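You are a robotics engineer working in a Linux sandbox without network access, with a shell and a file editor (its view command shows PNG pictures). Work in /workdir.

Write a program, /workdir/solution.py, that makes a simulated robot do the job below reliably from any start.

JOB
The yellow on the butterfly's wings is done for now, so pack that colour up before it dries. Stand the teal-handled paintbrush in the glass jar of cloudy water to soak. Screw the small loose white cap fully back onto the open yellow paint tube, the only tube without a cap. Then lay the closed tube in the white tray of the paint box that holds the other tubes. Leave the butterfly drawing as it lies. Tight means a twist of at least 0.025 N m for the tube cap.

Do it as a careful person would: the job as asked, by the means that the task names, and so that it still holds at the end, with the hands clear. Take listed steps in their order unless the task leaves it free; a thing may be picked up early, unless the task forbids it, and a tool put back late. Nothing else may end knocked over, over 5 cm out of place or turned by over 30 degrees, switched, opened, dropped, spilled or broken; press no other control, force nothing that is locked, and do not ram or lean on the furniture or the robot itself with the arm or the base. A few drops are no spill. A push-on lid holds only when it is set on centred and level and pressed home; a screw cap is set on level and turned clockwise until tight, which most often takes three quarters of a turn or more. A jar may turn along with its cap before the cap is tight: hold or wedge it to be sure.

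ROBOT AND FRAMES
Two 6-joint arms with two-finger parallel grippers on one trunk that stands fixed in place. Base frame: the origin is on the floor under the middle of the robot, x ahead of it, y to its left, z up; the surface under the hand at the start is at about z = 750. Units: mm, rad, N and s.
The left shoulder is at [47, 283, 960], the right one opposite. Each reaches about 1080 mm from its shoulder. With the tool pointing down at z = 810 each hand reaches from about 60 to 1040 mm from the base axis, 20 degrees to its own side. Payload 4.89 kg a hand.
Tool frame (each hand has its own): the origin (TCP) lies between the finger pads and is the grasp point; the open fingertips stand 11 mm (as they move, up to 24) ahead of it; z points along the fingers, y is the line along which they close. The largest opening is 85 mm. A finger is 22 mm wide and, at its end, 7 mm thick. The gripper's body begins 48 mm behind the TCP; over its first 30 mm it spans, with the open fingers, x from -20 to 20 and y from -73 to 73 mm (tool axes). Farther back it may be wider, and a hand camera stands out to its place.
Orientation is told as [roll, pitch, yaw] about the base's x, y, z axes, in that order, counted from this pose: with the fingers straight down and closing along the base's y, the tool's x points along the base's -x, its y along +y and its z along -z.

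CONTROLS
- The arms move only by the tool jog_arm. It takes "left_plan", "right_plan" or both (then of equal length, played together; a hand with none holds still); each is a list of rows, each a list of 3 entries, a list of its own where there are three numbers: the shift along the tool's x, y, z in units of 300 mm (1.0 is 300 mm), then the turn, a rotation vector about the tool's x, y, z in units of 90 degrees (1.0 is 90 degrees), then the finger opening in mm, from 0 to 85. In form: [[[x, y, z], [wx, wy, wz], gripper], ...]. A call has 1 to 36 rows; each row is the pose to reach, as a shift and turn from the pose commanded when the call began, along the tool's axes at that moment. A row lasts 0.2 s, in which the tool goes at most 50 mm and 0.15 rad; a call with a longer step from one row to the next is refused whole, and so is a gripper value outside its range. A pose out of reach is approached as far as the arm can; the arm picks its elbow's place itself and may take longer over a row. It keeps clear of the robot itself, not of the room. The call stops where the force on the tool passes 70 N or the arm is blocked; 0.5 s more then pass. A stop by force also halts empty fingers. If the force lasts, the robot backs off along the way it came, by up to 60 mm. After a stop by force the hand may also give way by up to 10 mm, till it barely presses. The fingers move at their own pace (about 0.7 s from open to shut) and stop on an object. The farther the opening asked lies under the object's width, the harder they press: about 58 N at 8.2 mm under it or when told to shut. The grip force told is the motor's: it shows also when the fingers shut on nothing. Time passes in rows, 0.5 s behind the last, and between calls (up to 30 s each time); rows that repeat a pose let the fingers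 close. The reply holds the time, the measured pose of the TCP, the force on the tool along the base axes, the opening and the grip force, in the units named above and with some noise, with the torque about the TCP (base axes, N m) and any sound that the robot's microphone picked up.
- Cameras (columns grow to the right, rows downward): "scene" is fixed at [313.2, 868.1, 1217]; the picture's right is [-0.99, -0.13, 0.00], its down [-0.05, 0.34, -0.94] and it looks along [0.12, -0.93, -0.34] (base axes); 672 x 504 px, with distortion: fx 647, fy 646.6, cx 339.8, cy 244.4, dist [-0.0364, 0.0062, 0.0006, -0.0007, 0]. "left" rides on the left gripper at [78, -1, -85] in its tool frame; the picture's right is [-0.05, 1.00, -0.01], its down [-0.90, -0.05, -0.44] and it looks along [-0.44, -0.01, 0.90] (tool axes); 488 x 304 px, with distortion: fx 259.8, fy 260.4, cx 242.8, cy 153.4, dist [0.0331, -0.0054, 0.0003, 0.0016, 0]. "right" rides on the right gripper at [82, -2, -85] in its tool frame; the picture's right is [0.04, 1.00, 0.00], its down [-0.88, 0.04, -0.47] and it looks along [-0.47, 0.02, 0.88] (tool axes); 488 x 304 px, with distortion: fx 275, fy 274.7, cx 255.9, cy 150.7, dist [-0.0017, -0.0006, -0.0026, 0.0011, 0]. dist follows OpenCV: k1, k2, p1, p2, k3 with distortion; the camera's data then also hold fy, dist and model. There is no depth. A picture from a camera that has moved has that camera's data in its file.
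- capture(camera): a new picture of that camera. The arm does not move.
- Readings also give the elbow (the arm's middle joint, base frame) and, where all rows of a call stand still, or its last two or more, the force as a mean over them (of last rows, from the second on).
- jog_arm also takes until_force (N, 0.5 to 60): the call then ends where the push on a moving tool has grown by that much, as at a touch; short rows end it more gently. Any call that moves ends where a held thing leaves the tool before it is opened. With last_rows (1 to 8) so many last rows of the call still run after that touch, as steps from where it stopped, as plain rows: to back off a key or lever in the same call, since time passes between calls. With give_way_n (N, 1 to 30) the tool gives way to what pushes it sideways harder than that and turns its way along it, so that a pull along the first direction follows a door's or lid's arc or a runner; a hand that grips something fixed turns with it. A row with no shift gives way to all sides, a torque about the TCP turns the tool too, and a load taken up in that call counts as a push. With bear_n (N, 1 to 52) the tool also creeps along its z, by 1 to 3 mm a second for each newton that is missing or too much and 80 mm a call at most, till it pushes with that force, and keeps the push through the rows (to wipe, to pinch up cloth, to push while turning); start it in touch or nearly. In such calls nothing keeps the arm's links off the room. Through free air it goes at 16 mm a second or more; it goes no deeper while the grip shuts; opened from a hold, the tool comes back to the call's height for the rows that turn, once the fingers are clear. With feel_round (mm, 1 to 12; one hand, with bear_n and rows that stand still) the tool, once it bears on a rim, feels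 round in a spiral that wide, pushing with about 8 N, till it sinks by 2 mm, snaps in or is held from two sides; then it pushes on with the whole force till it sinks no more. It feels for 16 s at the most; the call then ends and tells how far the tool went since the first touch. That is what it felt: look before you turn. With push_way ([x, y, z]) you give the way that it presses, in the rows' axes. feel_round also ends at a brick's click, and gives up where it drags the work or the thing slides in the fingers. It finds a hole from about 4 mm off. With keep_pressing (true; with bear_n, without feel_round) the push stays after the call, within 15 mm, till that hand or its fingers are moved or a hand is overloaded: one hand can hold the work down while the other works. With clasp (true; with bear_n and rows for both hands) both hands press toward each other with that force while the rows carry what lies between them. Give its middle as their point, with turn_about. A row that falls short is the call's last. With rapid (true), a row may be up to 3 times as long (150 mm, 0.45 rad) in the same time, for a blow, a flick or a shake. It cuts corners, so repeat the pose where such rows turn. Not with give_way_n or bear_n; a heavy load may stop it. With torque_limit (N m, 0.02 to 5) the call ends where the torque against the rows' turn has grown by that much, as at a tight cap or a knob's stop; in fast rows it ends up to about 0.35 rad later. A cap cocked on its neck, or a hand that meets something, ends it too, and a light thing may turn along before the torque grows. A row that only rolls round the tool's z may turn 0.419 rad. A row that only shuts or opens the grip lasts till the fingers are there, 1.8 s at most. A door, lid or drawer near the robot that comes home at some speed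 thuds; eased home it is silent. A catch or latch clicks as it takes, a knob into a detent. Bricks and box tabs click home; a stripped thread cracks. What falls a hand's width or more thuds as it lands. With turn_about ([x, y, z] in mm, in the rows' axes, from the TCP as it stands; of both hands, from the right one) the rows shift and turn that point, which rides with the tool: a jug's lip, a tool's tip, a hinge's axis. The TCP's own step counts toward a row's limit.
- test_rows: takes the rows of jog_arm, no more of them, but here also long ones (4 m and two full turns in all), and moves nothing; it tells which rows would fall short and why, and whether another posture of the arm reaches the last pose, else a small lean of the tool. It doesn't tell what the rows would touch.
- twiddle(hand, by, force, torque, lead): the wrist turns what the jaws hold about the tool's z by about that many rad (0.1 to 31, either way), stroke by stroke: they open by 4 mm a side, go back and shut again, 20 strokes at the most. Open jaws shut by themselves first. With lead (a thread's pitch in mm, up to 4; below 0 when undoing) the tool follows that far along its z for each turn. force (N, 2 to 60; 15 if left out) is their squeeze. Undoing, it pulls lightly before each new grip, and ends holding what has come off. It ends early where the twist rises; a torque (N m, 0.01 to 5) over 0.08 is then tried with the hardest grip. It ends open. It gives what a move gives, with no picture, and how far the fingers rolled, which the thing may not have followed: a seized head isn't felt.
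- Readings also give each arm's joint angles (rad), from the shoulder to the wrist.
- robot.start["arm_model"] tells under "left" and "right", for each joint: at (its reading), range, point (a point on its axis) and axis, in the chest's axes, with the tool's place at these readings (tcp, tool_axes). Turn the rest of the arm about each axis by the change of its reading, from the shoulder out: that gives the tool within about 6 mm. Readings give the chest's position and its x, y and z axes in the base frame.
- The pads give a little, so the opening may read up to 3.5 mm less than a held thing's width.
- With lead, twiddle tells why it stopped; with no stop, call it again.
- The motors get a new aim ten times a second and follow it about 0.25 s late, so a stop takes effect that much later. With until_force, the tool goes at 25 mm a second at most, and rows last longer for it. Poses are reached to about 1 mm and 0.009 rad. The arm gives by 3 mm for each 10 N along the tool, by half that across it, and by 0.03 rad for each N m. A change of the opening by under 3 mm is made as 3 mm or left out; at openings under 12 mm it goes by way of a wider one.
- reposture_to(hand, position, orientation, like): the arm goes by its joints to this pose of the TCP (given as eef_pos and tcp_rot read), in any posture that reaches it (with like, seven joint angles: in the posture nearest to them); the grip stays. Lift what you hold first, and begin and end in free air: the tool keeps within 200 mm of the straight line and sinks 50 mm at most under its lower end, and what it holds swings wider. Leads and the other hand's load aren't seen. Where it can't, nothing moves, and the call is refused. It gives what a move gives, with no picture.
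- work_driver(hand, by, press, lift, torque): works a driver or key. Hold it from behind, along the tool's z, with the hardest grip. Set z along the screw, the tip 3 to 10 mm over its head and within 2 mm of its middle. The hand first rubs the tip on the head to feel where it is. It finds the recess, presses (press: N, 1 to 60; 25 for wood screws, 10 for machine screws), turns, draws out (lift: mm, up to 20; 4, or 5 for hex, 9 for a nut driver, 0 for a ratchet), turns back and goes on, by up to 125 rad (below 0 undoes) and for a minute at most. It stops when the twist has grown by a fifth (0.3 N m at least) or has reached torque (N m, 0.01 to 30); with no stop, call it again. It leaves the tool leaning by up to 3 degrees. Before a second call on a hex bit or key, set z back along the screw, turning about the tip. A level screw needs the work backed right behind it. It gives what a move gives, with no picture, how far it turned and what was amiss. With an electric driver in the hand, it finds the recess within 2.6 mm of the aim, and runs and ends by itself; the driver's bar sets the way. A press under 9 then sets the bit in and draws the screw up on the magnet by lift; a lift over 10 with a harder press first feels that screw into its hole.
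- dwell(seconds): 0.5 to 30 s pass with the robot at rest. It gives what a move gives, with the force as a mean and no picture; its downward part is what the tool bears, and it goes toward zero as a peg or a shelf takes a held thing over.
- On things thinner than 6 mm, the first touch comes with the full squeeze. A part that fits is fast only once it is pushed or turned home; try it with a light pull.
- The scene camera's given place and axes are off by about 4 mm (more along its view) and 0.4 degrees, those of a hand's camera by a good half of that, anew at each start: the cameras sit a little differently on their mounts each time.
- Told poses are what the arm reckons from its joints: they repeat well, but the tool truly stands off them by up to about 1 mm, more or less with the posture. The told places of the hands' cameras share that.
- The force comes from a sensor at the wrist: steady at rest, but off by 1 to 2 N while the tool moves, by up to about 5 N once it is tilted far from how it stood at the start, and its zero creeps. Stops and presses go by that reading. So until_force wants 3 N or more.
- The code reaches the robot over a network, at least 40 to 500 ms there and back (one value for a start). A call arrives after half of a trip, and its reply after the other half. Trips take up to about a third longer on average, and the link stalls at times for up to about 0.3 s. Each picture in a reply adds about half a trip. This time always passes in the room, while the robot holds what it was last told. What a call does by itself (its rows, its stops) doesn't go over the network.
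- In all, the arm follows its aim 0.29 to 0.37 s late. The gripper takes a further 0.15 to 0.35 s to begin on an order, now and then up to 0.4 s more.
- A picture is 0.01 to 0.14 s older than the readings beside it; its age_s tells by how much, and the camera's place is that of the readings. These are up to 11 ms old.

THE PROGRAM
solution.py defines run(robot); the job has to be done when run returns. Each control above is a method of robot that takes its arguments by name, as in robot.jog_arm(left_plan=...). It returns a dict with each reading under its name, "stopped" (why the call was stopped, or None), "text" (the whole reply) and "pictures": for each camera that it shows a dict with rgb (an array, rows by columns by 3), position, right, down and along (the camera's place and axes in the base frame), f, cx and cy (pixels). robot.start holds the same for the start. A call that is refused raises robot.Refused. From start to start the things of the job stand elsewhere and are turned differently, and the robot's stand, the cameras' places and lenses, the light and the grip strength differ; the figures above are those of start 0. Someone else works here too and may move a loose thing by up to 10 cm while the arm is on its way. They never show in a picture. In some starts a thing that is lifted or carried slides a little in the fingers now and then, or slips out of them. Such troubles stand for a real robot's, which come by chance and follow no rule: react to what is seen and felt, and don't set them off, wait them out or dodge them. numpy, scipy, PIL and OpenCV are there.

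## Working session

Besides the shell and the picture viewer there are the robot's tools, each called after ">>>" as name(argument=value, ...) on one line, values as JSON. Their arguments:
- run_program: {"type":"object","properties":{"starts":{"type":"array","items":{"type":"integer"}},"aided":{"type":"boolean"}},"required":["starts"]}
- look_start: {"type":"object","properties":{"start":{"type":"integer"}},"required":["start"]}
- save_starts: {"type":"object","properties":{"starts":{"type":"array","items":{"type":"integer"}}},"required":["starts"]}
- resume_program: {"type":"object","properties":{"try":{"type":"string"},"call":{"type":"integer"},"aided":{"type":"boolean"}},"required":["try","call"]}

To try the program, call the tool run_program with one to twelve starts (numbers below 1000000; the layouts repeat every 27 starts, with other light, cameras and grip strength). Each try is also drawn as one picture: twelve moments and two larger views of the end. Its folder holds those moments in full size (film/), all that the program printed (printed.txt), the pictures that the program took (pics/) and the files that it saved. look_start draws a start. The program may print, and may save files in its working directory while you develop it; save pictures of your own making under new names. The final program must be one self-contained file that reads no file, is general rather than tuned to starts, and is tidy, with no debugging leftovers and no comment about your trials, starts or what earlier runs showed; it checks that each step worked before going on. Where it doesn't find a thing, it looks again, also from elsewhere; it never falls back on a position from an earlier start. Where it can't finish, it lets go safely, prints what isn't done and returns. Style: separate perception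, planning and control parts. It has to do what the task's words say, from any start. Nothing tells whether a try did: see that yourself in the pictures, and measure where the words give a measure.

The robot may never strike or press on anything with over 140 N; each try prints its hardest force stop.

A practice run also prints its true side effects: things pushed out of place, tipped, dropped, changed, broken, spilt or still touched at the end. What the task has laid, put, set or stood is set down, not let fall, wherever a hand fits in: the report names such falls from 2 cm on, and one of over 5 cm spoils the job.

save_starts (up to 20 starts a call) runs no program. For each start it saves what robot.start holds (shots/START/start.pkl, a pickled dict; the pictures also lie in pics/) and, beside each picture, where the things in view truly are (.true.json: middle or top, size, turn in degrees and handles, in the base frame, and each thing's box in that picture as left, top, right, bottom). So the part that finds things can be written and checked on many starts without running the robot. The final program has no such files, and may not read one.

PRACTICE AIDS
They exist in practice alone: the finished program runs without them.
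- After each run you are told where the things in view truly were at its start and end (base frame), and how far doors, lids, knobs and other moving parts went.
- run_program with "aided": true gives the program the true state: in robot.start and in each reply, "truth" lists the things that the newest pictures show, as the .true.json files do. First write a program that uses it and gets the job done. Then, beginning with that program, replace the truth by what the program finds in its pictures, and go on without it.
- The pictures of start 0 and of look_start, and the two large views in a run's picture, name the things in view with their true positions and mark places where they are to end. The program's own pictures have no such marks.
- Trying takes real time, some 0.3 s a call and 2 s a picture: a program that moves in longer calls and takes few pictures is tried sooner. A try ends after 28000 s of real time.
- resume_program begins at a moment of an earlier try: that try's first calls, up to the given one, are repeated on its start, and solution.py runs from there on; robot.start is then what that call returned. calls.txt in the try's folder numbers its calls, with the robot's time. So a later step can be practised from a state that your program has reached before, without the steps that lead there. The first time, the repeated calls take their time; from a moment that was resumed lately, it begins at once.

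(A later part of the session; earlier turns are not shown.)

View /tmp/a.png

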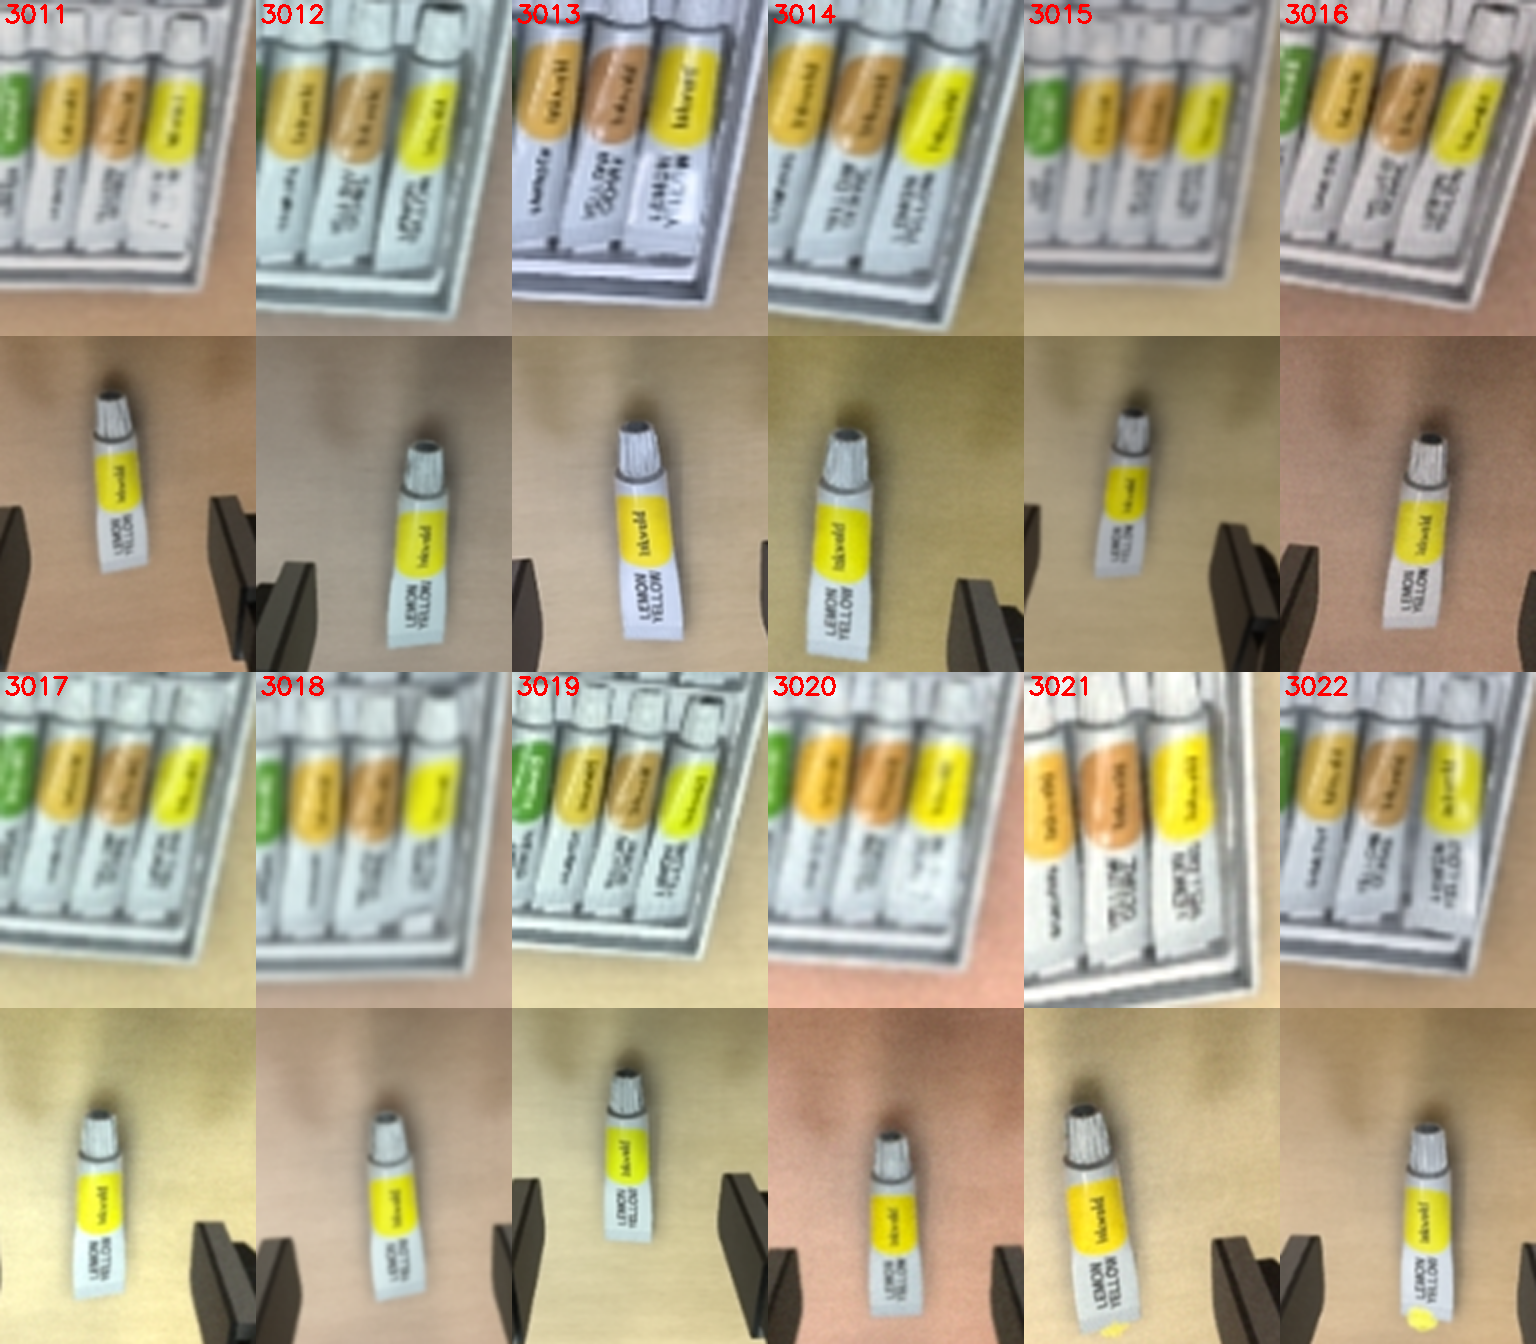

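View /tmp/b.png

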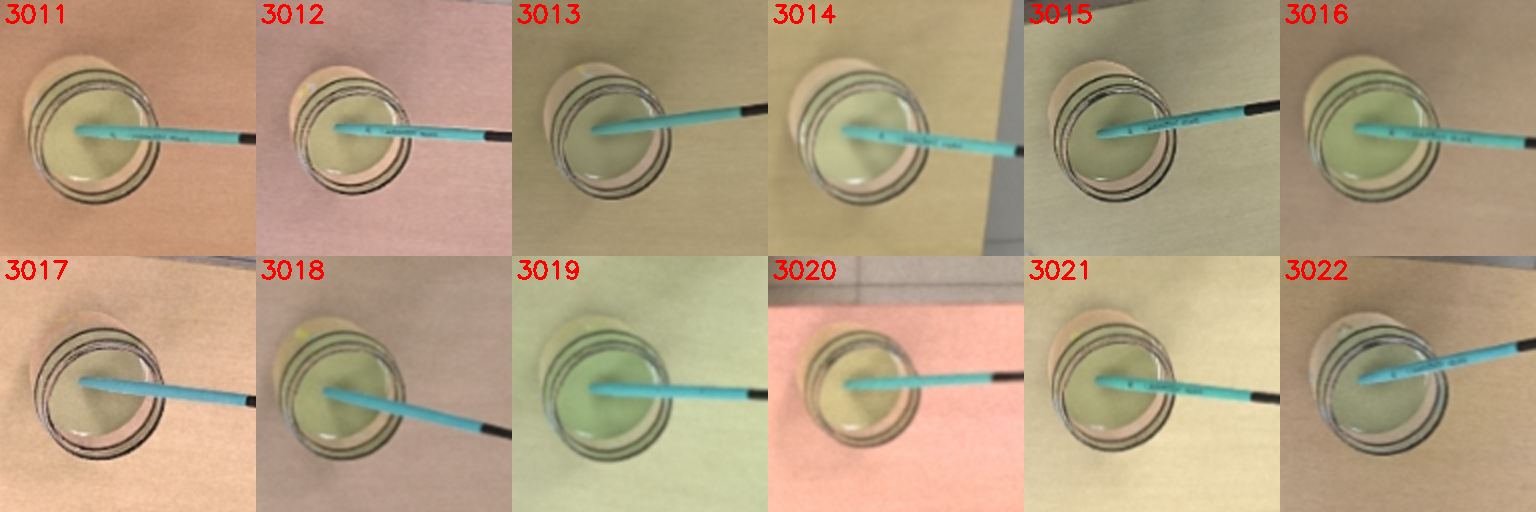

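View /workdir/runs/046_start3022/film.png

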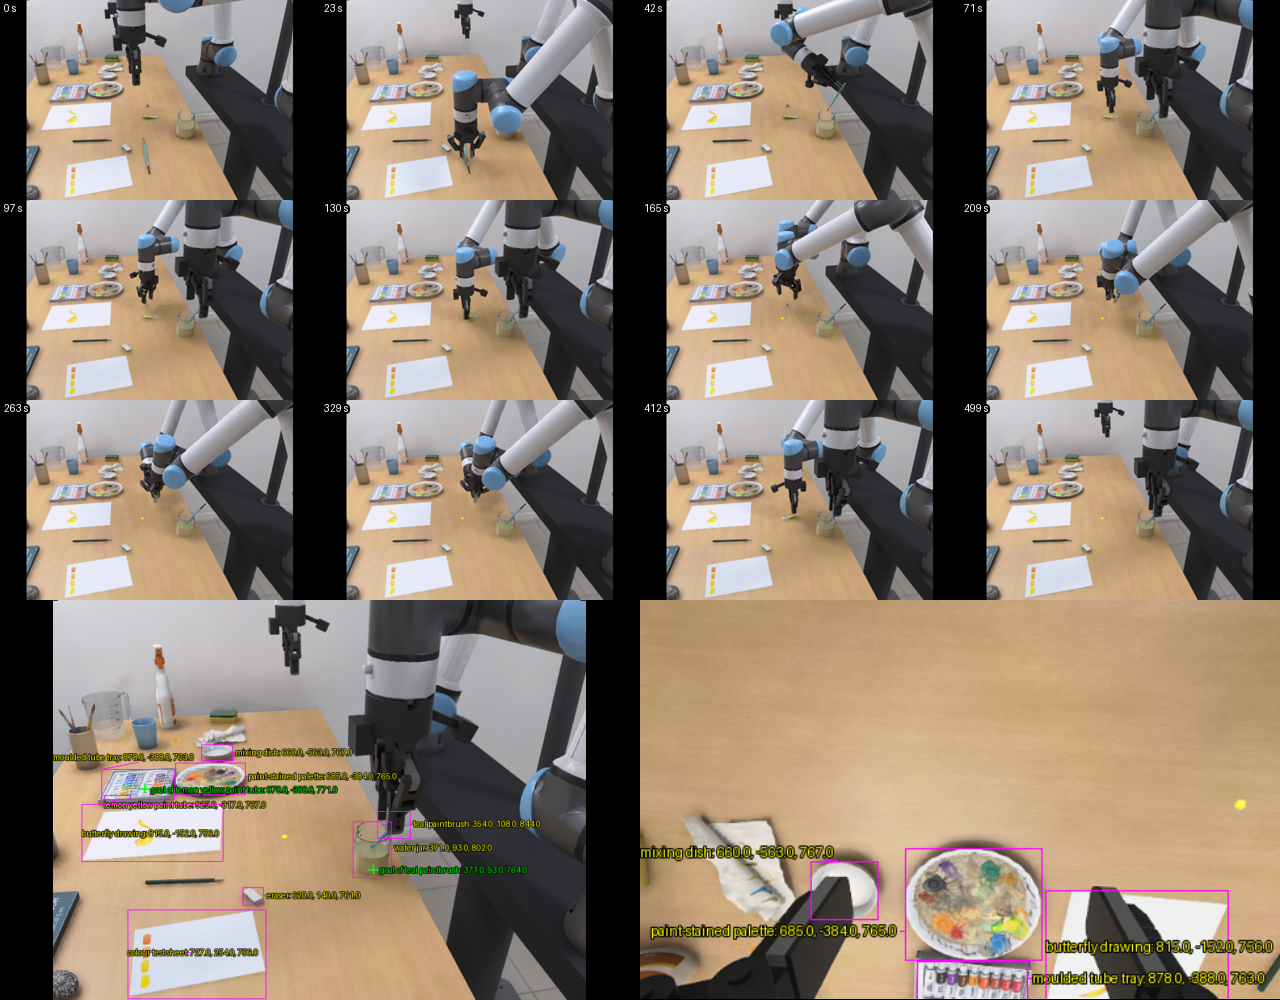

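>>> run_program(starts=[3023,3024,3025,3026,3027,3028,3029,3030,3031,3032,3033,3034])

```text
start 3023: the program ran to its end; ended at 454 s after 257 calls; force stops 0; side effects: none; picture: runs/047_start3023/film.png
truly, at the start (base frame, mm): teal paintbrush middle [582.0, 275.0, 760.0], turned -180.0 degrees; water jar middle [421.0, 199.0, 803.0], turned -109.0 degrees; lemon yellow paint tube middle [515.0, 27.0, 762.0], turned -94.0 degrees; moulded tube tray middle [907.0, -294.0, 764.0], turned -93.0 degrees; butterfly drawing middle [840.0, -59.0, 757.0], its own corners [[697.0, 54.0, 758.0], [686.0, -156.0, 758.0], [982.0, -172.0, 758.0], [994.0, 38.0, 758.0]], 100% lying open; tube cap middle [522.0, -59.0, 763.0], turned -76.0 degrees; colour test sheet middle [745.0, 346.0, 757.0], its own corners [[636.0, 413.0, 758.0], [644.0, 266.0, 758.0], [854.0, 278.0, 758.0], [845.0, 426.0, 758.0]], 100% lying open; paint-stained palette middle [713.0, -293.0, 766.0], turned -94.0 degrees; eraser middle [631.0, 222.0, 763.0], turned -104.0 degrees; sketching pencil middle [769.0, 155.0, 761.0], turned -98.0 degrees; tube cap middle [833.0, -235.0, 766.0], turned 87.0 degrees; tube cap middle [832.0, -252.0, 766.0], turned 87.0 degrees; tube cap middle [835.0, -218.0, 766.0], turned 87.0 degrees; tube cap middle [832.0, -269.0, 766.0], turned 87.0 degrees; tube cap middle [830.0, -286.0, 766.0], turned 87.0 degrees; ruler middle [784.0, 592.0, 759.0], turned 2.0 degrees
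truly, at the end (base frame, mm): teal paintbrush middle [413.0, 220.0, 845.0], turned 168.0 degrees; water jar middle [421.0, 199.0, 803.0], turned -109.0 degrees; lemon yellow paint tube middle [953.0, -224.0, 767.0], turned 87.0 degrees; moulded tube tray middle [907.0, -294.0, 764.0], turned -93.0 degrees; butterfly drawing middle [840.0, -59.0, 757.0], its own corners [[697.0, 54.0, 758.0], [686.0, -156.0, 758.0], [982.0, -172.0, 758.0], [994.0, 38.0, 758.0]], 100% lying open; eraser middle [631.0, 222.0, 763.0], turned -104.0 degrees; paint-stained palette middle [713.0, -293.0, 766.0], turned -94.0 degrees; colour test sheet middle [745.0, 346.0, 757.0], its own corners [[636.0, 413.0, 758.0], [644.0, 266.0, 758.0], [854.0, 278.0, 758.0], [845.0, 426.0, 758.0]], 100% lying open; cotton rag middle [674.0, -615.0, 762.0], its own corners [[594.0, -570.0, 758.0], [590.0, -673.0, 778.0], [737.0, -623.0, 771.0], [757.0, -551.0, 758.0]], 53% lying open
The cap is tight: it holds a twist of 0.082 N m.

start 3024: the program ran to its end; ended at 476 s after 229 calls; force stops 0; side effects: none; picture: runs/047_start3024/film.png
truly, at the start (base frame, mm): teal paintbrush middle [567.0, 171.0, 754.0], turned -5.0 degrees; water jar middle [471.0, 248.0, 796.0], turned -57.0 degrees; lemon yellow paint tube middle [488.0, -73.0, 755.0], turned -96.0 degrees; moulded tube tray middle [859.0, -419.0, 757.0], turned -97.0 degrees; butterfly drawing middle [807.0, -180.0, 751.0], its own corners [[672.0, -58.0, 751.0], [647.0, -267.0, 751.0], [942.0, -302.0, 751.0], [967.0, -94.0, 751.0]], 100% lying open; paint-stained palette middle [660.0, -405.0, 759.0], turned -79.0 degrees; eraser middle [661.0, 124.0, 756.0], turned -21.0 degrees; tube cap middle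 [480.0, -163.0, 756.0], turned -143.0 degrees; tube cap middle [789.0, -356.0, 760.0], turned 83.0 degrees; tube cap middle [786.0, -372.0, 760.0], turned 83.0 degrees; tube cap middle [792.0, -339.0, 760.0], turned 83.0 degrees; tube cap middle [785.0, -390.0, 760.0], turned 83.0 degrees; tube cap middle [783.0, -406.0, 760.0], turned 83.0 degrees; tube cap middle [781.0, -424.0, 760.0], turned 83.0 degrees; tube cap middle [779.0, -440.0, 760.0], turned 83.0 degrees; colour test sheet middle [739.0, 230.0, 751.0], its own corners [[634.0, 304.0, 751.0], [633.0, 156.0, 751.0], [843.0, 155.0, 751.0], [844.0, 303.0, 751.0]], 100% lying open
truly, at the end (base frame, mm): teal paintbrush middle [468.0, 270.0, 838.0], turned 73.0 degrees; water jar middle [471.0, 248.0, 796.0], turned -57.0 degrees; lemon yellow paint tube middle [911.0, -351.0, 760.0], turned 85.0 degrees; moulded tube tray middle [859.0, -419.0, 757.0], turned -97.0 degrees; butterfly drawing middle [807.0, -180.0, 751.0], its own corners [[672.0, -58.0, 751.0], [647.0, -267.0, 751.0], [942.0, -302.0, 751.0], [967.0, -94.0, 751.0]], 100% lying open; paint-stained palette middle [660.0, -405.0, 759.0], turned -79.0 degrees; mixing dish middle [695.0, -569.0, 761.0], turned -130.0 degrees; ruler middle [756.0, 425.0, 752.0], turned 17.0 degrees; colour test sheet middle [739.0, 230.0, 751.0], its own corners [[634.0, 304.0, 751.0], [633.0, 156.0, 751.0], [843.0, 155.0, 751.0], [844.0, 303.0, 751.0]], 100% lying open; tube cap middle [783.0, -406.0, 760.0], turned 83.0 degrees; tube cap middle [779.0, -440.0, 760.0], turned 83.0 degrees
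The cap is tight: it holds a twist of 0.108 N m.

start 3025: the program ran to its end; ended at 902 s after 449 calls; force stops 0; side effects: none; picture: runs/047_start3025/film.png
truly, at the start (base frame, mm): teal paintbrush middle [494.0, 276.0, 745.0], turned -172.0 degrees; water jar middle [378.0, 449.0, 788.0], turned 40.0 degrees; lemon yellow paint tube middle [464.0, 21.0, 746.0], turned -85.0 degrees; moulded tube tray middle [896.0, -243.0, 749.0], turned -85.0 degrees; butterfly drawing middle [798.0, -20.0, 742.0], its own corners [[641.0, 73.0, 743.0], [658.0, -136.0, 743.0], [954.0, -112.0, 743.0], [937.0, 97.0, 743.0]], 100% lying open; colour test sheet middle [648.0, 368.0, 742.0], its own corners [[531.0, 420.0, 743.0], [560.0, 275.0, 743.0], [766.0, 316.0, 743.0], [737.0, 461.0, 743.0]], 100% lying open; tube cap middle [492.0, -73.0, 748.0], turned -48.0 degrees; ruler middle [595.0, 595.0, 743.0], turned -2.0 degrees; eraser middle [656.0, 251.0, 747.0], turned -71.0 degrees; stone paperweight middle [833.0, 532.0, 755.0], turned -34.0 degrees; stone paperweight middle [872.0, 437.0, 755.0], turned -1.0 degrees; paint-stained palette middle [706.0, -268.0, 750.0], turned -119.0 degrees; sketching pencil middle [699.0, 182.0, 745.0], turned -90.0 degrees
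truly, at the end (base frame, mm): teal paintbrush middle [371.0, 471.0, 830.0], turned 127.0 degrees; water jar middle [378.0, 449.0, 788.0], turned 40.0 degrees; lemon yellow paint tube middle [933.0, -167.0, 751.0], turned 98.0 degrees; moulded tube tray middle [896.0, -243.0, 749.0], turned -85.0 degrees; butterfly drawing middle [798.0, -20.0, 742.0], its own corners [[641.0, 73.0, 743.0], [658.0, -136.0, 743.0], [954.0, -112.0, 743.0], [937.0, 97.0, 743.0]], 100% lying open; colour test sheet middle [648.0, 368.0, 742.0], its own corners [[531.0, 420.0, 743.0], [560.0, 275.0, 743.0], [766.0, 316.0, 743.0], [737.0, 461.0, 743.0]], 100% lying open; eraser middle [656.0, 251.0, 747.0], turned -71.0 degrees; ruler middle [595.0, 595.0, 743.0], turned -2.0 degrees; mixing dish middle [713.0, -439.0, 752.0], turned -36.0 degrees; paint-stained palette middle [706.0, -268.0, 750.0], turned -119.0 degrees; sketching pencil middle [699.0, 182.0, 745.0], turned -90.0 degrees
Setback: the cap is not in the fingers.
The cap is tight: it holds a twist of 0.112 N m.

start 3026: the program ran to its end; ended at 633 s after 313 calls; force stops 0; side effects: none; picture: runs/047_start3026/film.png
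truly, at the start (base frame, mm): teal paintbrush middle [491.0, 249.0, 754.0], turned 3.0 degrees; water jar middle [365.0, 330.0, 797.0], turned 100.0 degrees; lemon yellow paint tube middle [452.0, -3.0, 756.0], turned -88.0 degrees; moulded tube tray middle [868.0, -293.0, 758.0], turned -89.0 degrees; butterfly drawing middle [783.0, -64.0, 751.0], its own corners [[632.0, 38.0, 752.0], [637.0, -172.0, 752.0], [934.0, -166.0, 752.0], [929.0, 44.0, 752.0]], 100% lying open; eraser middle [543.0, 175.0, 756.0], turned -64.0 degrees; tube cap middle [458.0, -102.0, 757.0], turned -45.0 degrees; colour test sheet middle [658.0, 332.0, 751.0], its own corners [[544.0, 392.0, 752.0], [564.0, 245.0, 752.0], [772.0, 273.0, 752.0], [752.0, 420.0, 752.0]], 100% lying open; sketching pencil middle [697.0, 144.0, 754.0], turned -93.0 degrees; paint-stained palette middle [677.0, -315.0, 759.0], turned -63.0 degrees
truly, at the end (base frame, mm): teal paintbrush middle [356.0, 351.0, 839.0], turned 22.0 degrees; water jar middle [365.0, 330.0, 797.0], turned 100.0 degrees; lemon yellow paint tube middle [909.0, -220.0, 760.0], turned 91.0 degrees; moulded tube tray middle [868.0, -293.0, 758.0], turned -89.0 degrees; butterfly drawing middle [783.0, -64.0, 751.0], its own corners [[632.0, 38.0, 752.0], [637.0, -172.0, 752.0], [934.0, -166.0, 752.0], [929.0, 44.0, 752.0]], 100% lying open; colour test sheet middle [658.0, 332.0, 751.0], its own corners [[544.0, 392.0, 752.0], [564.0, 245.0, 752.0], [772.0, 273.0, 752.0], [752.0, 420.0, 752.0]], 100% lying open; eraser middle [543.0, 175.0, 756.0], turned -64.0 degrees; paint-stained palette middle [677.0, -315.0, 759.0], turned -63.0 degrees; ruler middle [706.0, 512.0, 752.0], turned 29.0 degrees; mixing dish middle [739.0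, -507.0, 761.0], turned -120.0 degrees; cotton rag middle [660.0, -631.0, 756.0], its own corners [[576.0, -592.0, 752.0], [580.0, -695.0, 771.0], [723.0, -634.0, 765.0], [738.0, -561.0, 752.0]], 53% lying open
The cap is tight: it holds a twist of 0.127 N m.

start 3027: the program ran to its end; ended at 510 s after 264 calls; force stops 0; side effects: none; picture: runs/047_start3027/film.png
truly, at the start (base frame, mm): teal paintbrush middle [507.0, 317.0, 759.0], turned 5.0 degrees; water jar middle [411.0, 272.0, 801.0], turned -175.0 degrees; lemon yellow paint tube middle [482.0, 63.0, 760.0], turned -85.0 degrees; moulded tube tray middle [909.0, -208.0, 763.0], turned -86.0 degrees; butterfly drawing middle [814.0, 18.0, 756.0], its own corners [[659.0, 113.0, 757.0], [673.0, -97.0, 757.0], [969.0, -77.0, 757.0], [955.0, 133.0, 757.0]], 100% lying open; colour test sheet middle [670.0, 408.0, 756.0], its own corners [[554.0, 461.0, 757.0], [580.0, 316.0, 757.0], [787.0, 354.0, 757.0], [760.0, 499.0, 757.0]], 100% lying open; tube cap middle [498.0, -47.0, 762.0], turned -47.0 degrees; eraser middle [667.0, 275.0, 761.0], turned -72.0 degrees; paint-stained palette middle [707.0, -231.0, 764.0], turned -79.0 degrees; ruler middle [630.0, 617.0, 757.0], turned 6.0 degrees; sketching pencil middle [718.0, 221.0, 759.0], turned -91.0 degrees; tube cap middle [830.0, -175.0, 765.0], turned 94.0 degrees; tube cap middle [829.0, -158.0, 765.0], turned 94.0 degrees; tube cap middle [831.0, -192.0, 765.0], turned 94.0 degrees; tube cap middle [829.0, -141.0, 765.0], turned 94.0 degrees; tube cap middle [832.0, -209.0, 765.0], turned 94.0 degrees
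truly, at the end (base frame, mm): teal paintbrush middle [405.0, 294.0, 843.0], turned 13.0 degrees; water jar middle [412.0, 272.0, 801.0], turned -175.0 degrees; lemon yellow paint tube middle [948.0, -134.0, 765.0], turned 93.0 degrees; moulded tube tray middle [909.0, -208.0, 763.0], turned -86.0 degrees; butterfly drawing middle [814.0, 18.0, 756.0], its own corners [[659.0, 113.0, 757.0], [673.0, -97.0, 757.0], [969.0, -77.0, 757.0], [955.0, 133.0, 757.0]], 100% lying open; colour test sheet middle [670.0, 408.0, 756.0], its own corners [[554.0, 461.0, 757.0], [580.0, 316.0, 757.0], [787.0, 354.0, 757.0], [760.0, 499.0, 757.0]], 100% lying open; eraser middle [667.0, 275.0, 761.0], turned -72.0 degrees; mixing dish middle [726.0, -419.0, 766.0], turned -84.0 degrees; paint-stained palette middle [707.0, -231.0, 764.0], turned -79.0 degrees; ruler middle [630.0, 617.0, 757.0], turned 6.0 degrees; cotton rag middle [717.0, -555.0, 761.0], its own corners [[632.0, -519.0, 756.0], [641.0, -623.0, 776.0], [781.0, -554.0, 770.0], [792.0, -481.0, 757.0]], 53% lying open; sketching pencil middle [718.0, 221.0, 759.0], turned -91.0 degrees
The cap is tight: it holds a twist of 0.097 N m.

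start 3028: the program ran to its end; ended at 741 s after 353 calls; force stops 0; side effects: none; picture: runs/047_start3028/film.png
truly, at the start (base frame, mm): teal paintbrush middle [547.0, 238.0, 756.0], turned -174.0 degrees; water jar middle [414.0, 106.0, 798.0], turned 10.0 degrees; lemon yellow paint tube middle [496.0, -15.0, 757.0], turned -88.0 degrees; moulded tube tray middle [910.0, -307.0, 759.0], turned -89.0 degrees; butterfly drawing middle [826.0, -77.0, 753.0], its own corners [[676.0, 25.0, 753.0], [680.0, -185.0, 753.0], [977.0, -179.0, 753.0], [973.0, 30.0, 753.0]], 100% lying open; tube cap middle [502.0, -125.0, 758.0], turned -88.0 degrees; paint-stained palette middle [712.0, -325.0, 761.0], turned -77.0 degrees; eraser middle [649.0, 203.0, 758.0], turned -112.0 degrees; mixing dish middle [722.0, -497.0, 763.0], turned -65.0 degrees; colour test sheet middle [702.0, 319.0, 753.0], its own corners [[588.0, 379.0, 753.0], [608.0, 232.0, 753.0], [816.0, 260.0, 753.0], [796.0, 406.0, 753.0]], 100% lying open; sketching pencil middle [740.0, 131.0, 756.0], turned -93.0 degrees
truly, at the end (base frame, mm): teal paintbrush middle [402.0, 125.0, 840.0], turned -145.0 degrees; water jar middle [414.0, 106.0, 798.0], turned 10.0 degrees; lemon yellow paint tube middle [953.0, -234.0, 761.0], turned 91.0 degrees; moulded tube tray middle [910.0, -307.0, 759.0], turned -89.0 degrees; butterfly drawing middle [826.0, -77.0, 753.0], its own corners [[676.0, 25.0, 753.0], [680.0, -185.0, 753.0], [977.0, -179.0, 753.0], [973.0, 30.0, 753.0]], 100% lying open; colour test sheet middle [702.0, 319.0, 753.0], its own corners [[588.0, 379.0, 753.0], [608.0, 232.0, 753.0], [816.0, 260.0, 753.0], [796.0, 406.0, 753.0]], 100% lying open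; eraser middle [649.0, 203.0, 758.0], turned -112.0 degrees; paint-stained palette middle [712.0, -325.0, 761.0], turned -77.0 degrees; ruler middle [706.0, 498.0, 754.0], turned 14.0 degrees; mixing dish middle [722.0, -497.0, 763.0], turned -65.0 degrees
The cap is tight: it holds a twist of 0.098 N m.

start 3029: the program ran to its end; ended at 525 s after 249 calls; force stops 0; side effects: none; picture: runs/047_start3029/film.png
truly, at the start (base frame, mm): teal paintbrush middle [563.0, 177.0, 753.0], turned -6.0 degrees; water jar middle [504.0, 404.0, 796.0], turned 39.0 degrees; lemon yellow paint tube middle [490.0, -66.0, 755.0], turned -96.0 degrees; moulded tube tray middle [858.0, -414.0, 757.0], turned -97.0 degrees; butterfly drawing middle [808.0, -175.0, 750.0], its own corners [[673.0, -52.0, 751.0], [647.0, -261.0, 751.0], [942.0, -297.0, 751.0], [968.0, -89.0, 751.0]], 100% lying open; eraser middle [637.0, 89.0, 755.0], turned -105.0 degrees; tube cap middle [504.0, -166.0, 756.0], turned -138.0 degrees; colour test sheet middle [740.0, 235.0, 750.0], its own corners [[636.0, 310.0, 751.0], [635.0, 162.0, 751.0], [845.0, 160.0, 751.0], [846.0, 308.0, 751.0]], 100% lying open
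truly, at the end (base frame, mm): teal paintbrush middle [504.0, 427.0, 838.0], turned 5.0 degrees; water jar middle [504.0, 404.0, 796.0], turned 39.0 degrees; lemon yellow paint tube middle [909.0, -347.0, 761.0], turned 85.0 degrees; moulded tube tray middle [858.0, -414.0, 757.0], turned -97.0 degrees; butterfly drawing middle [808.0, -175.0, 750.0], its own corners [[673.0, -52.0, 751.0], [647.0, -261.0, 751.0], [942.0, -297.0, 751.0], [968.0, -89.0, 751.0]], 100% lying open; paint-stained palette middle [666.0, -400.0, 759.0], turned -139.0 degrees; mixing dish middle [705.0, -585.0, 761.0], turned -84.0 degrees; colour test sheet middle [740.0, 235.0, 750.0], its own corners [[636.0, 310.0, 751.0], [635.0, 162.0, 751.0], [845.0, 160.0, 751.0], [846.0, 308.0, 751.0]], 100% lying open; tube cap middle [782.0, -401.0, 759.0], turned 83.0 degrees; tube cap middle [778.0, -435.0, 759.0], turned 83.0 degrees; tube cap middle [781.0, -418.0, 759.0], turned 83.0 degrees; tube cap middle [776.0, -452.0, 759.0], turned 83.0 degrees
The cap is tight: it holds a twist of 0.063 N m.

start 3030: the program ran to its end; ended at 503 s after 248 calls; force stops 0; side effects: none; picture: runs/047_start3030/film.png
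truly, at the start (base frame, mm): teal paintbrush middle [501.0, 215.0, 750.0], turned 1.0 degrees; water jar middle [293.0, 386.0, 792.0], turned 1.0 degrees; lemon yellow paint tube middle [454.0, -37.0, 751.0], turned -92.0 degrees; moulded tube tray middle [860.0, -340.0, 753.0], turned -91.0 degrees; butterfly drawing middle [783.0, -108.0, 747.0], its own corners [[635.0, -1.0, 747.0], [633.0, -211.0, 747.0], [930.0, -214.0, 747.0], [932.0, -4.0, 747.0]], 100% lying open; paint-stained palette middle [660.0, -353.0, 755.0], turned -49.0 degrees; tube cap middle [783.0, -301.0, 756.0], turned 89.0 degrees; tube cap middle [784.0, -284.0, 756.0], turned 89.0 degrees; tube cap middle [784.0, -318.0, 756.0], turned 89.0 degrees; tube cap middle [783.0, -335.0, 756.0], turned 89.0 degrees; tube cap middle [785.0, -267.0, 756.0], turned 89.0 degrees; tube cap middle [784.0, -352.0, 756.0], turned 89.0 degrees; tube cap middle [783.0, -370.0, 756.0], turned 89.0 degrees; tube cap middle [782.0, -387.0, 756.0], turned 89.0 degrees; orange paint tube middle [819.0, -336.0, 755.0], turned 89.0 degrees; burnt sienna paint tube middle [819.0, -302.0, 756.0], turned 89.0 degrees
truly, at the end (base frame, mm): teal paintbrush middle [284.0, 407.0, 835.0], turned 29.0 degrees; water jar middle [293.0, 386.0, 792.0], turned 1.0 degrees; lemon yellow paint tube middle [905.0, -269.0, 755.0], turned 90.0 degrees; moulded tube tray middle [860.0, -340.0, 753.0], turned -91.0 degrees; butterfly drawing middle [783.0, -108.0, 747.0], its own corners [[635.0, -1.0, 747.0], [633.0, -211.0, 747.0], [930.0, -214.0, 747.0], [932.0, -4.0, 747.0]], 100% lying open; paint-stained palette middle [660.0, -353.0, 755.0], turned -49.0 degrees; eraser middle [567.0, 174.0, 752.0], turned -96.0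 degrees; mixing dish middle [642.0, -525.0, 757.0], turned -101.0 degrees; colour test sheet middle [670.0, 292.0, 747.0], its own corners [[558.0, 355.0, 747.0], [573.0, 208.0, 747.0], [782.0, 229.0, 747.0], [767.0, 376.0, 747.0]], 100% lying open; tube cap middle [782.0, -387.0, 756.0], turned 89.0 degrees; tube cap middle [783.0, -370.0, 756.0], turned 89.0 degrees
The cap is tight: it holds a twist of 0.105 N m.

start 3031: the program ran to its end; ended at 453 s after 238 calls; force stops 0; side effects: none; picture: runs/047_start3031/film.png
truly, at the start (base frame, mm): teal paintbrush middle [533.0, 216.0, 753.0], turned -4.0 degrees; water jar middle [361.0, 265.0, 796.0], turned -38.0 degrees; lemon yellow paint tube middle [457.0, -29.0, 755.0], turned -96.0 degrees; moulded tube tray middle [833.0, -370.0, 757.0], turned -96.0 degrees; butterfly drawing middle [778.0, -131.0, 750.0], its own corners [[641.0, -11.0, 751.0], [619.0, -220.0, 751.0], [914.0, -251.0, 751.0], [936.0, -42.0, 751.0]], 100% lying open; paint-stained palette middle [635.0, -376.0, 758.0], turned -135.0 degrees; tube cap middle [756.0, -358.0, 759.0], turned 84.0 degrees; tube cap middle [759.0, -341.0, 759.0], turned 84.0 degrees; tube cap middle [755.0, -375.0, 759.0], turned 84.0 degrees; tube cap middle [760.0, -324.0, 759.0], turned 84.0 degrees; tube cap middle [753.0, -392.0, 759.0], turned 84.0 degrees; tube cap middle [762.0, -307.0, 759.0], turned 84.0 degrees; tube cap middle [751.0, -409.0, 759.0], turned 84.0 degrees; tube cap middle [765.0, -290.0, 759.0], turned 84.0 degrees; orange paint tube middle [792.0, -362.0, 759.0], turned 84.0 degrees; tube cap middle [750.0, -426.0, 759.0], turned 84.0 degrees
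truly, at the end (base frame, mm): teal paintbrush middle [353.0, 283.0, 837.0], turned 86.0 degrees; water jar middle [363.0, 262.0, 796.0], turned -38.0 degrees; lemon yellow paint tube middle [884.0, -303.0, 759.0], turned 85.0 degrees; moulded tube tray middle [833.0, -370.0, 757.0], turned -96.0 degrees; butterfly drawing middle [778.0, -131.0, 750.0], its own corners [[641.0, -11.0, 751.0], [619.0, -220.0, 751.0], [914.0, -251.0, 751.0], [936.0, -42.0, 751.0]], 100% lying open; paint-stained palette middle [635.0, -376.0, 758.0], turned -135.0 degrees; eraser middle [599.0, 165.0, 755.0], turned -78.0 degrees; colour test sheet middle [703.0, 278.0, 750.0], its own corners [[598.0, 351.0, 751.0], [599.0, 203.0, 751.0], [809.0, 204.0, 751.0], [808.0, 352.0, 751.0]], 100% lying open; mixing dish middle [687.0, -552.0, 760.0], turned -49.0 degrees; tube cap middle [751.0, -409.0, 759.0], turned 84.0 degrees; tube cap middle [753.0, -392.0, 759.0], turned 84.0 degrees; tube cap middle [750.0, -426.0, 759.0], turned 84.0 degrees; tube cap middle [755.0, -375.0, 759.0], turned 84.0 degrees; tube cap middle [756.0, -358.0, 759.0], turned 84.0 degrees; tube cap middle [759.0, -341.0, 759.0], turned 84.0 degrees; tube cap middle [760.0, -324.0, 759.0], turned 84.0 degrees
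The cap is tight: it holds a twist of 0.073 N m.

start 3032: the program ran to its end; ended at 526 s after 259 calls; force stops 0; side effects: none; picture: runs/047_start3032/film.png
truly, at the start (base frame, mm): teal paintbrush middle [489.0, 245.0, 757.0], turned 2.0 degrees; water jar middle [359.0, 227.0, 800.0], turned 98.0 degrees; lemon yellow paint tube middle [447.0, -8.0, 759.0], turned -91.0 degrees; moulded tube tray middle [856.0, -304.0, 761.0], turned -90.0 degrees; butterfly drawing middle [776.0, -73.0, 754.0], its own corners [[627.0, 32.0, 755.0], [628.0, -178.0, 755.0], [925.0, -178.0, 755.0], [924.0, 32.0, 755.0]], 100% lying open; tube cap middle [458.0, -99.0, 760.0], turned -105.0 degrees; colour test sheet middle [658.0, 325.0, 754.0], its own corners [[545.0, 387.0, 755.0], [562.0, 240.0, 755.0], [771.0, 264.0, 755.0], [753.0, 411.0, 755.0]], 100% lying open; eraser middle [632.0, 210.0, 759.0], turned -113.0 degrees; paint-stained palette middle [653.0, -318.0, 762.0], turned -114.0 degrees; tube cap middle [780.0, -232.0, 763.0], turned 90.0 degrees; tube cap middle [779.0, -249.0, 763.0], turned 90.0 degrees; tube cap middle [779.0, -267.0, 763.0], turned 90.0 degrees; tube cap middle [780.0, -284.0, 763.0], turned 90.0 degrees; tube cap middle [779.0, -301.0, 763.0], turned 90.0 degrees; crimson lake paint tube middle [817.0, -232.0, 763.0], turned 90.0 degrees; scarlet lake paint tube middle [815.0, -249.0, 763.0], turned 90.0 degrees
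truly, at the end (base frame, mm): teal paintbrush middle [350.0, 247.0, 842.0], turned 23.0 degrees; water jar middle [359.0, 227.0, 800.0], turned 98.0 degrees; lemon yellow paint tube middle [899.0, -231.0, 763.0], turned 93.0 degrees; moulded tube tray middle [856.0, -304.0, 761.0], turned -90.0 degrees; butterfly drawing middle [776.0, -73.0, 754.0], its own corners [[627.0, 32.0, 755.0], [628.0, -178.0, 755.0], [925.0, -178.0, 755.0], [924.0, 32.0, 755.0]], 100% lying open; paint-stained palette middle [653.0, -318.0, 762.0], turned -114.0 degrees; colour test sheet middle [658.0, 325.0, 754.0], its own corners [[545.0, 387.0, 755.0], [562.0, 240.0, 755.0], [771.0, 264.0, 755.0], [753.0, 411.0, 755.0]], 100% lying open; eraser middle [632.0, 210.0, 759.0], turned -113.0 degrees; mixing dish middle [666.0, -515.0, 764.0], turned -114.0 degrees; ruler middle [653.0, 552.0, 755.0], turned 3.0 degrees; cotton rag middle [642.0, -638.0, 759.0], its own corners [[559.0, -597.0, 755.0], [561.0, -701.0, 774.0], [706.0, -642.0, 768.0], [721.0, -569.0, 755.0]], 53% lying open; tube cap middle [780.0, -369.0, 763.0], turned 90.0 degrees; tube cap middle [779.0, -352.0, 763.0], turned 90.0 degrees; tube cap middle [779.0, -335.0, 763.0], turned 90.0 degrees
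The cap is tight: it holds a twist of 0.073 N m.

start 3033: the program ran to its end; ended at 459 s after 233 calls; force stops 0; side effects: none; picture: runs/047_start3033/film.png
truly, at the start (base frame, mm): teal paintbrush middle [518.0, 241.0, 744.0], turned -1.0 degrees; water jar middle [406.0, 258.0, 787.0], turned -24.0 degrees; lemon yellow paint tube middle [463.0, -9.0, 745.0], turned -94.0 degrees; moulded tube tray middle [858.0, -325.0, 748.0], turned -93.0 degrees; butterfly drawing middle [789.0, -91.0, 741.0], its own corners [[646.0, 21.0, 742.0], [636.0, -189.0, 742.0], [933.0, -202.0, 742.0], [942.0, 8.0, 742.0]], 100% lying open; colour test sheet middle [690.0, 313.0, 741.0], its own corners [[580.0, 379.0, 742.0], [590.0, 232.0, 742.0], [800.0, 246.0, 742.0], [790.0, 394.0, 742.0]], 100% lying open; eraser middle [592.0, 166.0, 746.0], turned -29.0 degrees; paint-stained palette middle [656.0, -323.0, 749.0], turned -147.0 degrees; ruler middle [689.0, 472.0, 742.0], turned 3.0 degrees; tube cap middle [784.0, -267.0, 750.0], turned 87.0 degrees; tube cap middle [786.0, -250.0, 750.0], turned 87.0 degrees; tube cap middle [783.0, -284.0, 750.0], turned 87.0 degrees; tube cap middle [783.0, -301.0, 750.0], turned 87.0 degrees; tube cap middle [782.0, -318.0, 750.0], turned 87.0 degrees; tube cap middle [782.0, -335.0, 750.0], turned 87.0 degrees; tube cap middle [780.0, -352.0, 750.0], turned 87.0 degrees
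truly, at the end (base frame, mm): teal paintbrush middle [400.0, 280.0, 828.0], turned 23.0 degrees; water jar middle [406.0, 258.0, 787.0], turned -24.0 degrees; lemon yellow paint tube middle [904.0, -256.0, 750.0], turned 87.0 degrees; moulded tube tray middle [858.0, -325.0, 748.0], turned -93.0 degrees; butterfly drawing middle [789.0, -91.0, 741.0], its own corners [[646.0, 21.0, 742.0], [636.0, -189.0, 742.0], [933.0, -202.0, 742.0], [942.0, 8.0, 742.0]], 100% lying open; paint-stained palette middle [656.0, -323.0, 749.0], turned -147.0 degrees; colour test sheet middle [690.0, 313.0, 741.0], its own corners [[580.0, 379.0, 742.0], [590.0, 232.0, 742.0], [800.0, 246.0, 742.0], [790.0, 394.0, 742.0]], 100% lying open; eraser middle [592.0, 166.0, 746.0], turned -29.0 degrees; ruler middle [689.0, 472.0, 742.0], turned 3.0 degrees; mixing dish middle [729.0, -505.0, 751.0], turned -47.0 degrees; cotton rag middle [629.0, -649.0, 746.0], its own corners [[548.0, -604.0, 741.0], [545.0, -708.0, 761.0], [692.0, -656.0, 755.0], [711.0, -584.0, 742.0]], 53% lying open; tube cap middle [779.0, -387.0, 750.0], turned 87.0 degrees; tube cap middle [779.0, -370.0, 750.0], turned 87.0 degrees; tube cap middle [780.0, -352.0, 750.0], turned 87.0 degrees; tube cap middle [782.0, -335.0, 750.0], turned 87.0 degrees
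The cap is tight: it holds a twist of 0.067 N m.

start 3034: the program ran to its end; ended at 466 s after 233 calls; force stops 0; side effects: none; picture: runs/047_start3034/film.png
truly, at the start (base frame, mm): teal paintbrush middle [495.0, 285.0, 756.0], turned 4.0 degrees; water jar middle [382.0, 350.0, 799.0], turned 48.0 degrees; lemon yellow paint tube middle [462.0, 31.0, 757.0], turned -89.0 degrees; moulded tube tray middle [883.0, -249.0, 760.0], turned -88.0 degrees; butterfly drawing middle [794.0, -21.0, 753.0], its own corners [[641.0, 77.0, 754.0], [650.0, -133.0, 754.0], [947.0, -120.0, 754.0], [938.0, 90.0, 754.0]], 100% lying open; colour test sheet middle [660.0, 372.0, 753.0], its own corners [[545.0, 429.0, 754.0], [568.0, 283.0, 754.0], [775.0, 315.0, 754.0], [753.0, 461.0, 754.0]], 100% lying open; tube cap middle [467.0, -62.0, 759.0], turned -122.0 degrees; eraser middle [582.0, 243.0, 758.0], turned -49.0 degrees; ruler middle [624.0, 558.0, 754.0], turned 19.0 degrees; paint-stained palette middle [686.0, -271.0, 761.0], turned -45.0 degrees; sketching pencil middle [703.0, 184.0, 756.0], turned -92.0 degrees; stone paperweight middle [773.0, 546.0, 766.0], turned -48.0 degrees
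truly, at the end (base frame, mm): teal paintbrush middle [375.0, 371.0, 841.0], turned 18.0 degrees; water jar middle [382.0, 350.0, 799.0], turned 48.0 degrees; lemon yellow paint tube middle [922.0, -176.0, 764.0], turned 95.0 degrees; moulded tube tray middle [883.0, -249.0, 760.0], turned -88.0 degrees; butterfly drawing middle [794.0, -21.0, 753.0], its own corners [[641.0, 77.0, 754.0], [650.0, -133.0, 754.0], [947.0, -120.0, 754.0], [938.0, 90.0, 754.0]], 100% lying open; eraser middle [582.0, 243.0, 758.0], turned -49.0 degrees; colour test sheet middle [660.0, 372.0, 753.0], its own corners [[545.0, 429.0, 754.0], [568.0, 283.0, 754.0], [775.0, 315.0, 754.0], [753.0, 461.0, 754.0]], 100% lying open; ruler middle [624.0, 558.0, 754.0], turned 19.0 degrees; paint-stained palette middle [686.0, -271.0, 761.0], turned -45.0 degrees; mixing dish middle [752.0, -462.0, 763.0], turned -95.0 degrees; cotton rag middle [683.0, -592.0, 758.0], its own corners [[598.0, -554.0, 753.0], [604.0, -657.0, 773.0], [746.0, -593.0, 767.0], [759.0, -520.0, 754.0]], 53% lying open; sketching pencil middle [703.0, 184.0, 756.0], turned -92.0 degrees
The cap is tight: it holds a twist of 0.062 N m.
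```

>>> run_program(starts=[3035,3036,3037])

```text
start 3035: the program ran to its end; ended at 464 s after 245 calls; force stops 0; side effects: none; picture: runs/048_start3035/film.png
truly, at the start (base frame, mm): teal paintbrush middle [507.0, 304.0, 747.0], turned 5.0 degrees; water jar middle [377.0, 304.0, 790.0], turned 21.0 degrees; lemon yellow paint tube middle [477.0, 51.0, 748.0], turned -86.0 degrees; moulded tube tray middle [901.0, -226.0, 751.0], turned -87.0 degrees; butterfly drawing middle [809.0, 1.0, 744.0], its own corners [[655.0, 98.0, 745.0], [666.0, -112.0, 745.0], [963.0, -96.0, 745.0], [952.0, 114.0, 745.0]], 100% lying open; eraser middle [571.0, 246.0, 749.0], turned -19.0 degrees; tube cap middle [505.0, -41.0, 750.0], turned -139.0 degrees; colour test sheet middle [671.0, 393.0, 744.0], its own corners [[555.0, 448.0, 745.0], [580.0, 302.0, 745.0], [787.0, 337.0, 745.0], [762.0, 483.0, 745.0]], 100% lying open; sketching pencil middle [716.0, 206.0, 747.0], turned -91.0 degrees; paint-stained palette middle [713.0, -243.0, 752.0], turned -145.0 degrees
truly, at the end (base frame, mm): teal paintbrush middle [366.0, 324.0, 832.0], turned 22.0 degrees; water jar middle [377.0, 304.0, 790.0], turned 21.0 degrees; lemon yellow paint tube middle [940.0, -151.0, 753.0], turned 93.0 degrees; moulded tube tray middle [901.0, -226.0, 751.0], turned -87.0 degrees; butterfly drawing middle [809.0, 1.0, 744.0], its own corners [[655.0, 98.0, 745.0], [666.0, -112.0, 745.0], [963.0, -96.0, 745.0], [952.0, 114.0, 745.0]], 100% lying open; eraser middle [571.0, 246.0, 749.0], turned -19.0 degrees; colour test sheet middle [671.0, 393.0, 744.0], its own corners [[555.0, 448.0, 745.0], [580.0, 302.0, 745.0], [787.0, 337.0, 745.0], [762.0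, 483.0, 745.0]], 100% lying open; mixing dish middle [692.0, -410.0, 754.0], turned -44.0 degrees; paint-stained palette middle [713.0, -243.0, 752.0], turned -145.0 degrees; cotton rag middle [704.0, -570.0, 749.0], its own corners [[620.0, -534.0, 744.0], [627.0, -637.0, 764.0], [768.0, -571.0, 758.0], [780.0, -497.0, 745.0]], 53% lying open; sketching pencil middle [716.0, 206.0, 747.0], turned -91.0 degrees; ruler middle [691.0, 597.0, 745.0], turned 16.0 degrees
The cap is tight: it holds a twist of 0.071 N m.

start 3036: the program ran to its end; ended at 690 s after 331 calls; force stops 0; side effects: none; picture: runs/048_start3036/film.png
truly, at the start (base frame, mm): teal paintbrush middle [542.0, 237.0, 763.0], turned 0.0 degrees; water jar middle [400.0, 233.0, 806.0], turned 31.0 degrees; lemon yellow paint tube middle [491.0, -12.0, 765.0], turned -90.0 degrees; moulded tube tray middle [891.0, -325.0, 767.0], turned -92.0 degrees; butterfly drawing middle [818.0, -91.0, 760.0], its own corners [[673.0, 19.0, 761.0], [667.0, -191.0, 761.0], [964.0, -200.0, 761.0], [970.0, 10.0, 761.0]], 100% lying open; tube cap middle [506.0, -117.0, 766.0], turned -89.0 degrees; eraser middle [703.0, 182.0, 765.0], turned -63.0 degrees; paint-stained palette middle [695.0, -322.0, 768.0], turned -89.0 degrees
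truly, at the end (base frame, mm): teal paintbrush middle [393.0, 254.0, 848.0], turned 22.0 degrees; water jar middle [400.0, 233.0, 806.0], turned 31.0 degrees; lemon yellow paint tube middle [936.0, -254.0, 770.0], turned -92.0 degrees; moulded tube tray middle [891.0, -325.0, 767.0], turned -92.0 degrees; butterfly drawing middle [818.0, -91.0, 760.0], its own corners [[673.0, 19.0, 761.0], [667.0, -191.0, 761.0], [964.0, -200.0, 761.0], [970.0, 10.0, 761.0]], 100% lying open; paint-stained palette middle [695.0, -322.0, 768.0], turned -89.0 degrees; colour test sheet middle [713.0, 311.0, 760.0], its own corners [[603.0, 376.0, 761.0], [615.0, 229.0, 761.0], [824.0, 246.0, 761.0], [812.0, 393.0, 761.0]], 100% lying open; mixing dish middle [741.0, -506.0, 770.0], turned -47.0 degrees; ruler middle [735.0, 503.0, 761.0], turned 19.0 degrees; eraser middle [703.0, 182.0, 765.0], turned -63.0 degrees
Setback: the cap is not in the fingers.
Setback: the tube was coming loose in the fingers.
The cap is tight: it holds a twist of 0.088 N m.

start 3037: the program ran to its end; ended at 468 s after 261 calls; force stops 0; side effects: none; picture: runs/048_start3037/film.png
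truly, at the start (base frame, mm): teal paintbrush middle [542.0, 155.0, 758.0], turned -5.0 degrees; water jar middle [551.0, 387.0, 801.0], turned 64.0 degrees; lemon yellow paint tube middle [470.0, -90.0, 759.0], turned -98.0 degrees; moulded tube tray middle [843.0, -433.0, 762.0], turned -97.0 degrees; butterfly drawing middle [790.0, -194.0, 755.0], its own corners [[654.0, -73.0, 756.0], [631.0, -281.0, 756.0], [926.0, -315.0, 756.0], [949.0, -106.0, 756.0]], 100% lying open; eraser middle [593.0, 98.0, 760.0], turned -48.0 degrees; colour test sheet middle [719.0, 216.0, 755.0], its own corners [[614.0, 289.0, 756.0], [614.0, 142.0, 756.0], [824.0, 142.0, 756.0], [824.0, 290.0, 756.0]], 100% lying open; tube cap middle [463.0, -196.0, 761.0], turned -93.0 degrees; sketching pencil middle [732.0, 24.0, 758.0], turned -101.0 degrees
truly, at the end (base frame, mm): teal paintbrush middle [551.0, 410.0, 842.0], turned -4.0 degrees; water jar middle [551.0, 387.0, 801.0], turned 64.0 degrees; lemon yellow paint tube middle [894.0, -366.0, 765.0], turned 85.0 degrees; moulded tube tray middle [843.0, -433.0, 762.0], turned -97.0 degrees; butterfly drawing middle [790.0, -194.0, 755.0], its own corners [[654.0, -73.0, 756.0], [631.0, -281.0, 756.0], [926.0, -315.0, 756.0], [949.0, -106.0, 756.0]], 100% lying open; paint-stained palette middle [644.0, -422.0, 763.0], turned -80.0 degrees; mixing dish middle [615.0, -621.0, 765.0], turned -100.0 degrees; eraser middle [593.0, 98.0, 760.0], turned -48.0 degrees; tube cap middle [767.0, -420.0, 764.0], turned 84.0 degrees; colour test sheet middle [719.0, 216.0, 755.0], its own corners [[614.0, 289.0, 756.0], [614.0, 142.0, 756.0], [824.0, 142.0, 756.0], [824.0, 290.0, 756.0]], 100% lying open; tube cap middle [770.0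, -403.0, 764.0], turned 83.0 degrees; tube cap middle [771.0, -386.0, 764.0], turned 83.0 degrees; tube cap middle [766.0, -437.0, 764.0], turned 83.0 degrees; tube cap middle [763.0, -454.0, 764.0], turned 83.0 degrees; tube cap middle [773.0, -369.0, 764.0], turned 83.0 degrees; tube cap middle [761.0, -471.0, 764.0], turned 83.0 degrees
The cap is tight: it holds a twist of 0.100 N m.
```

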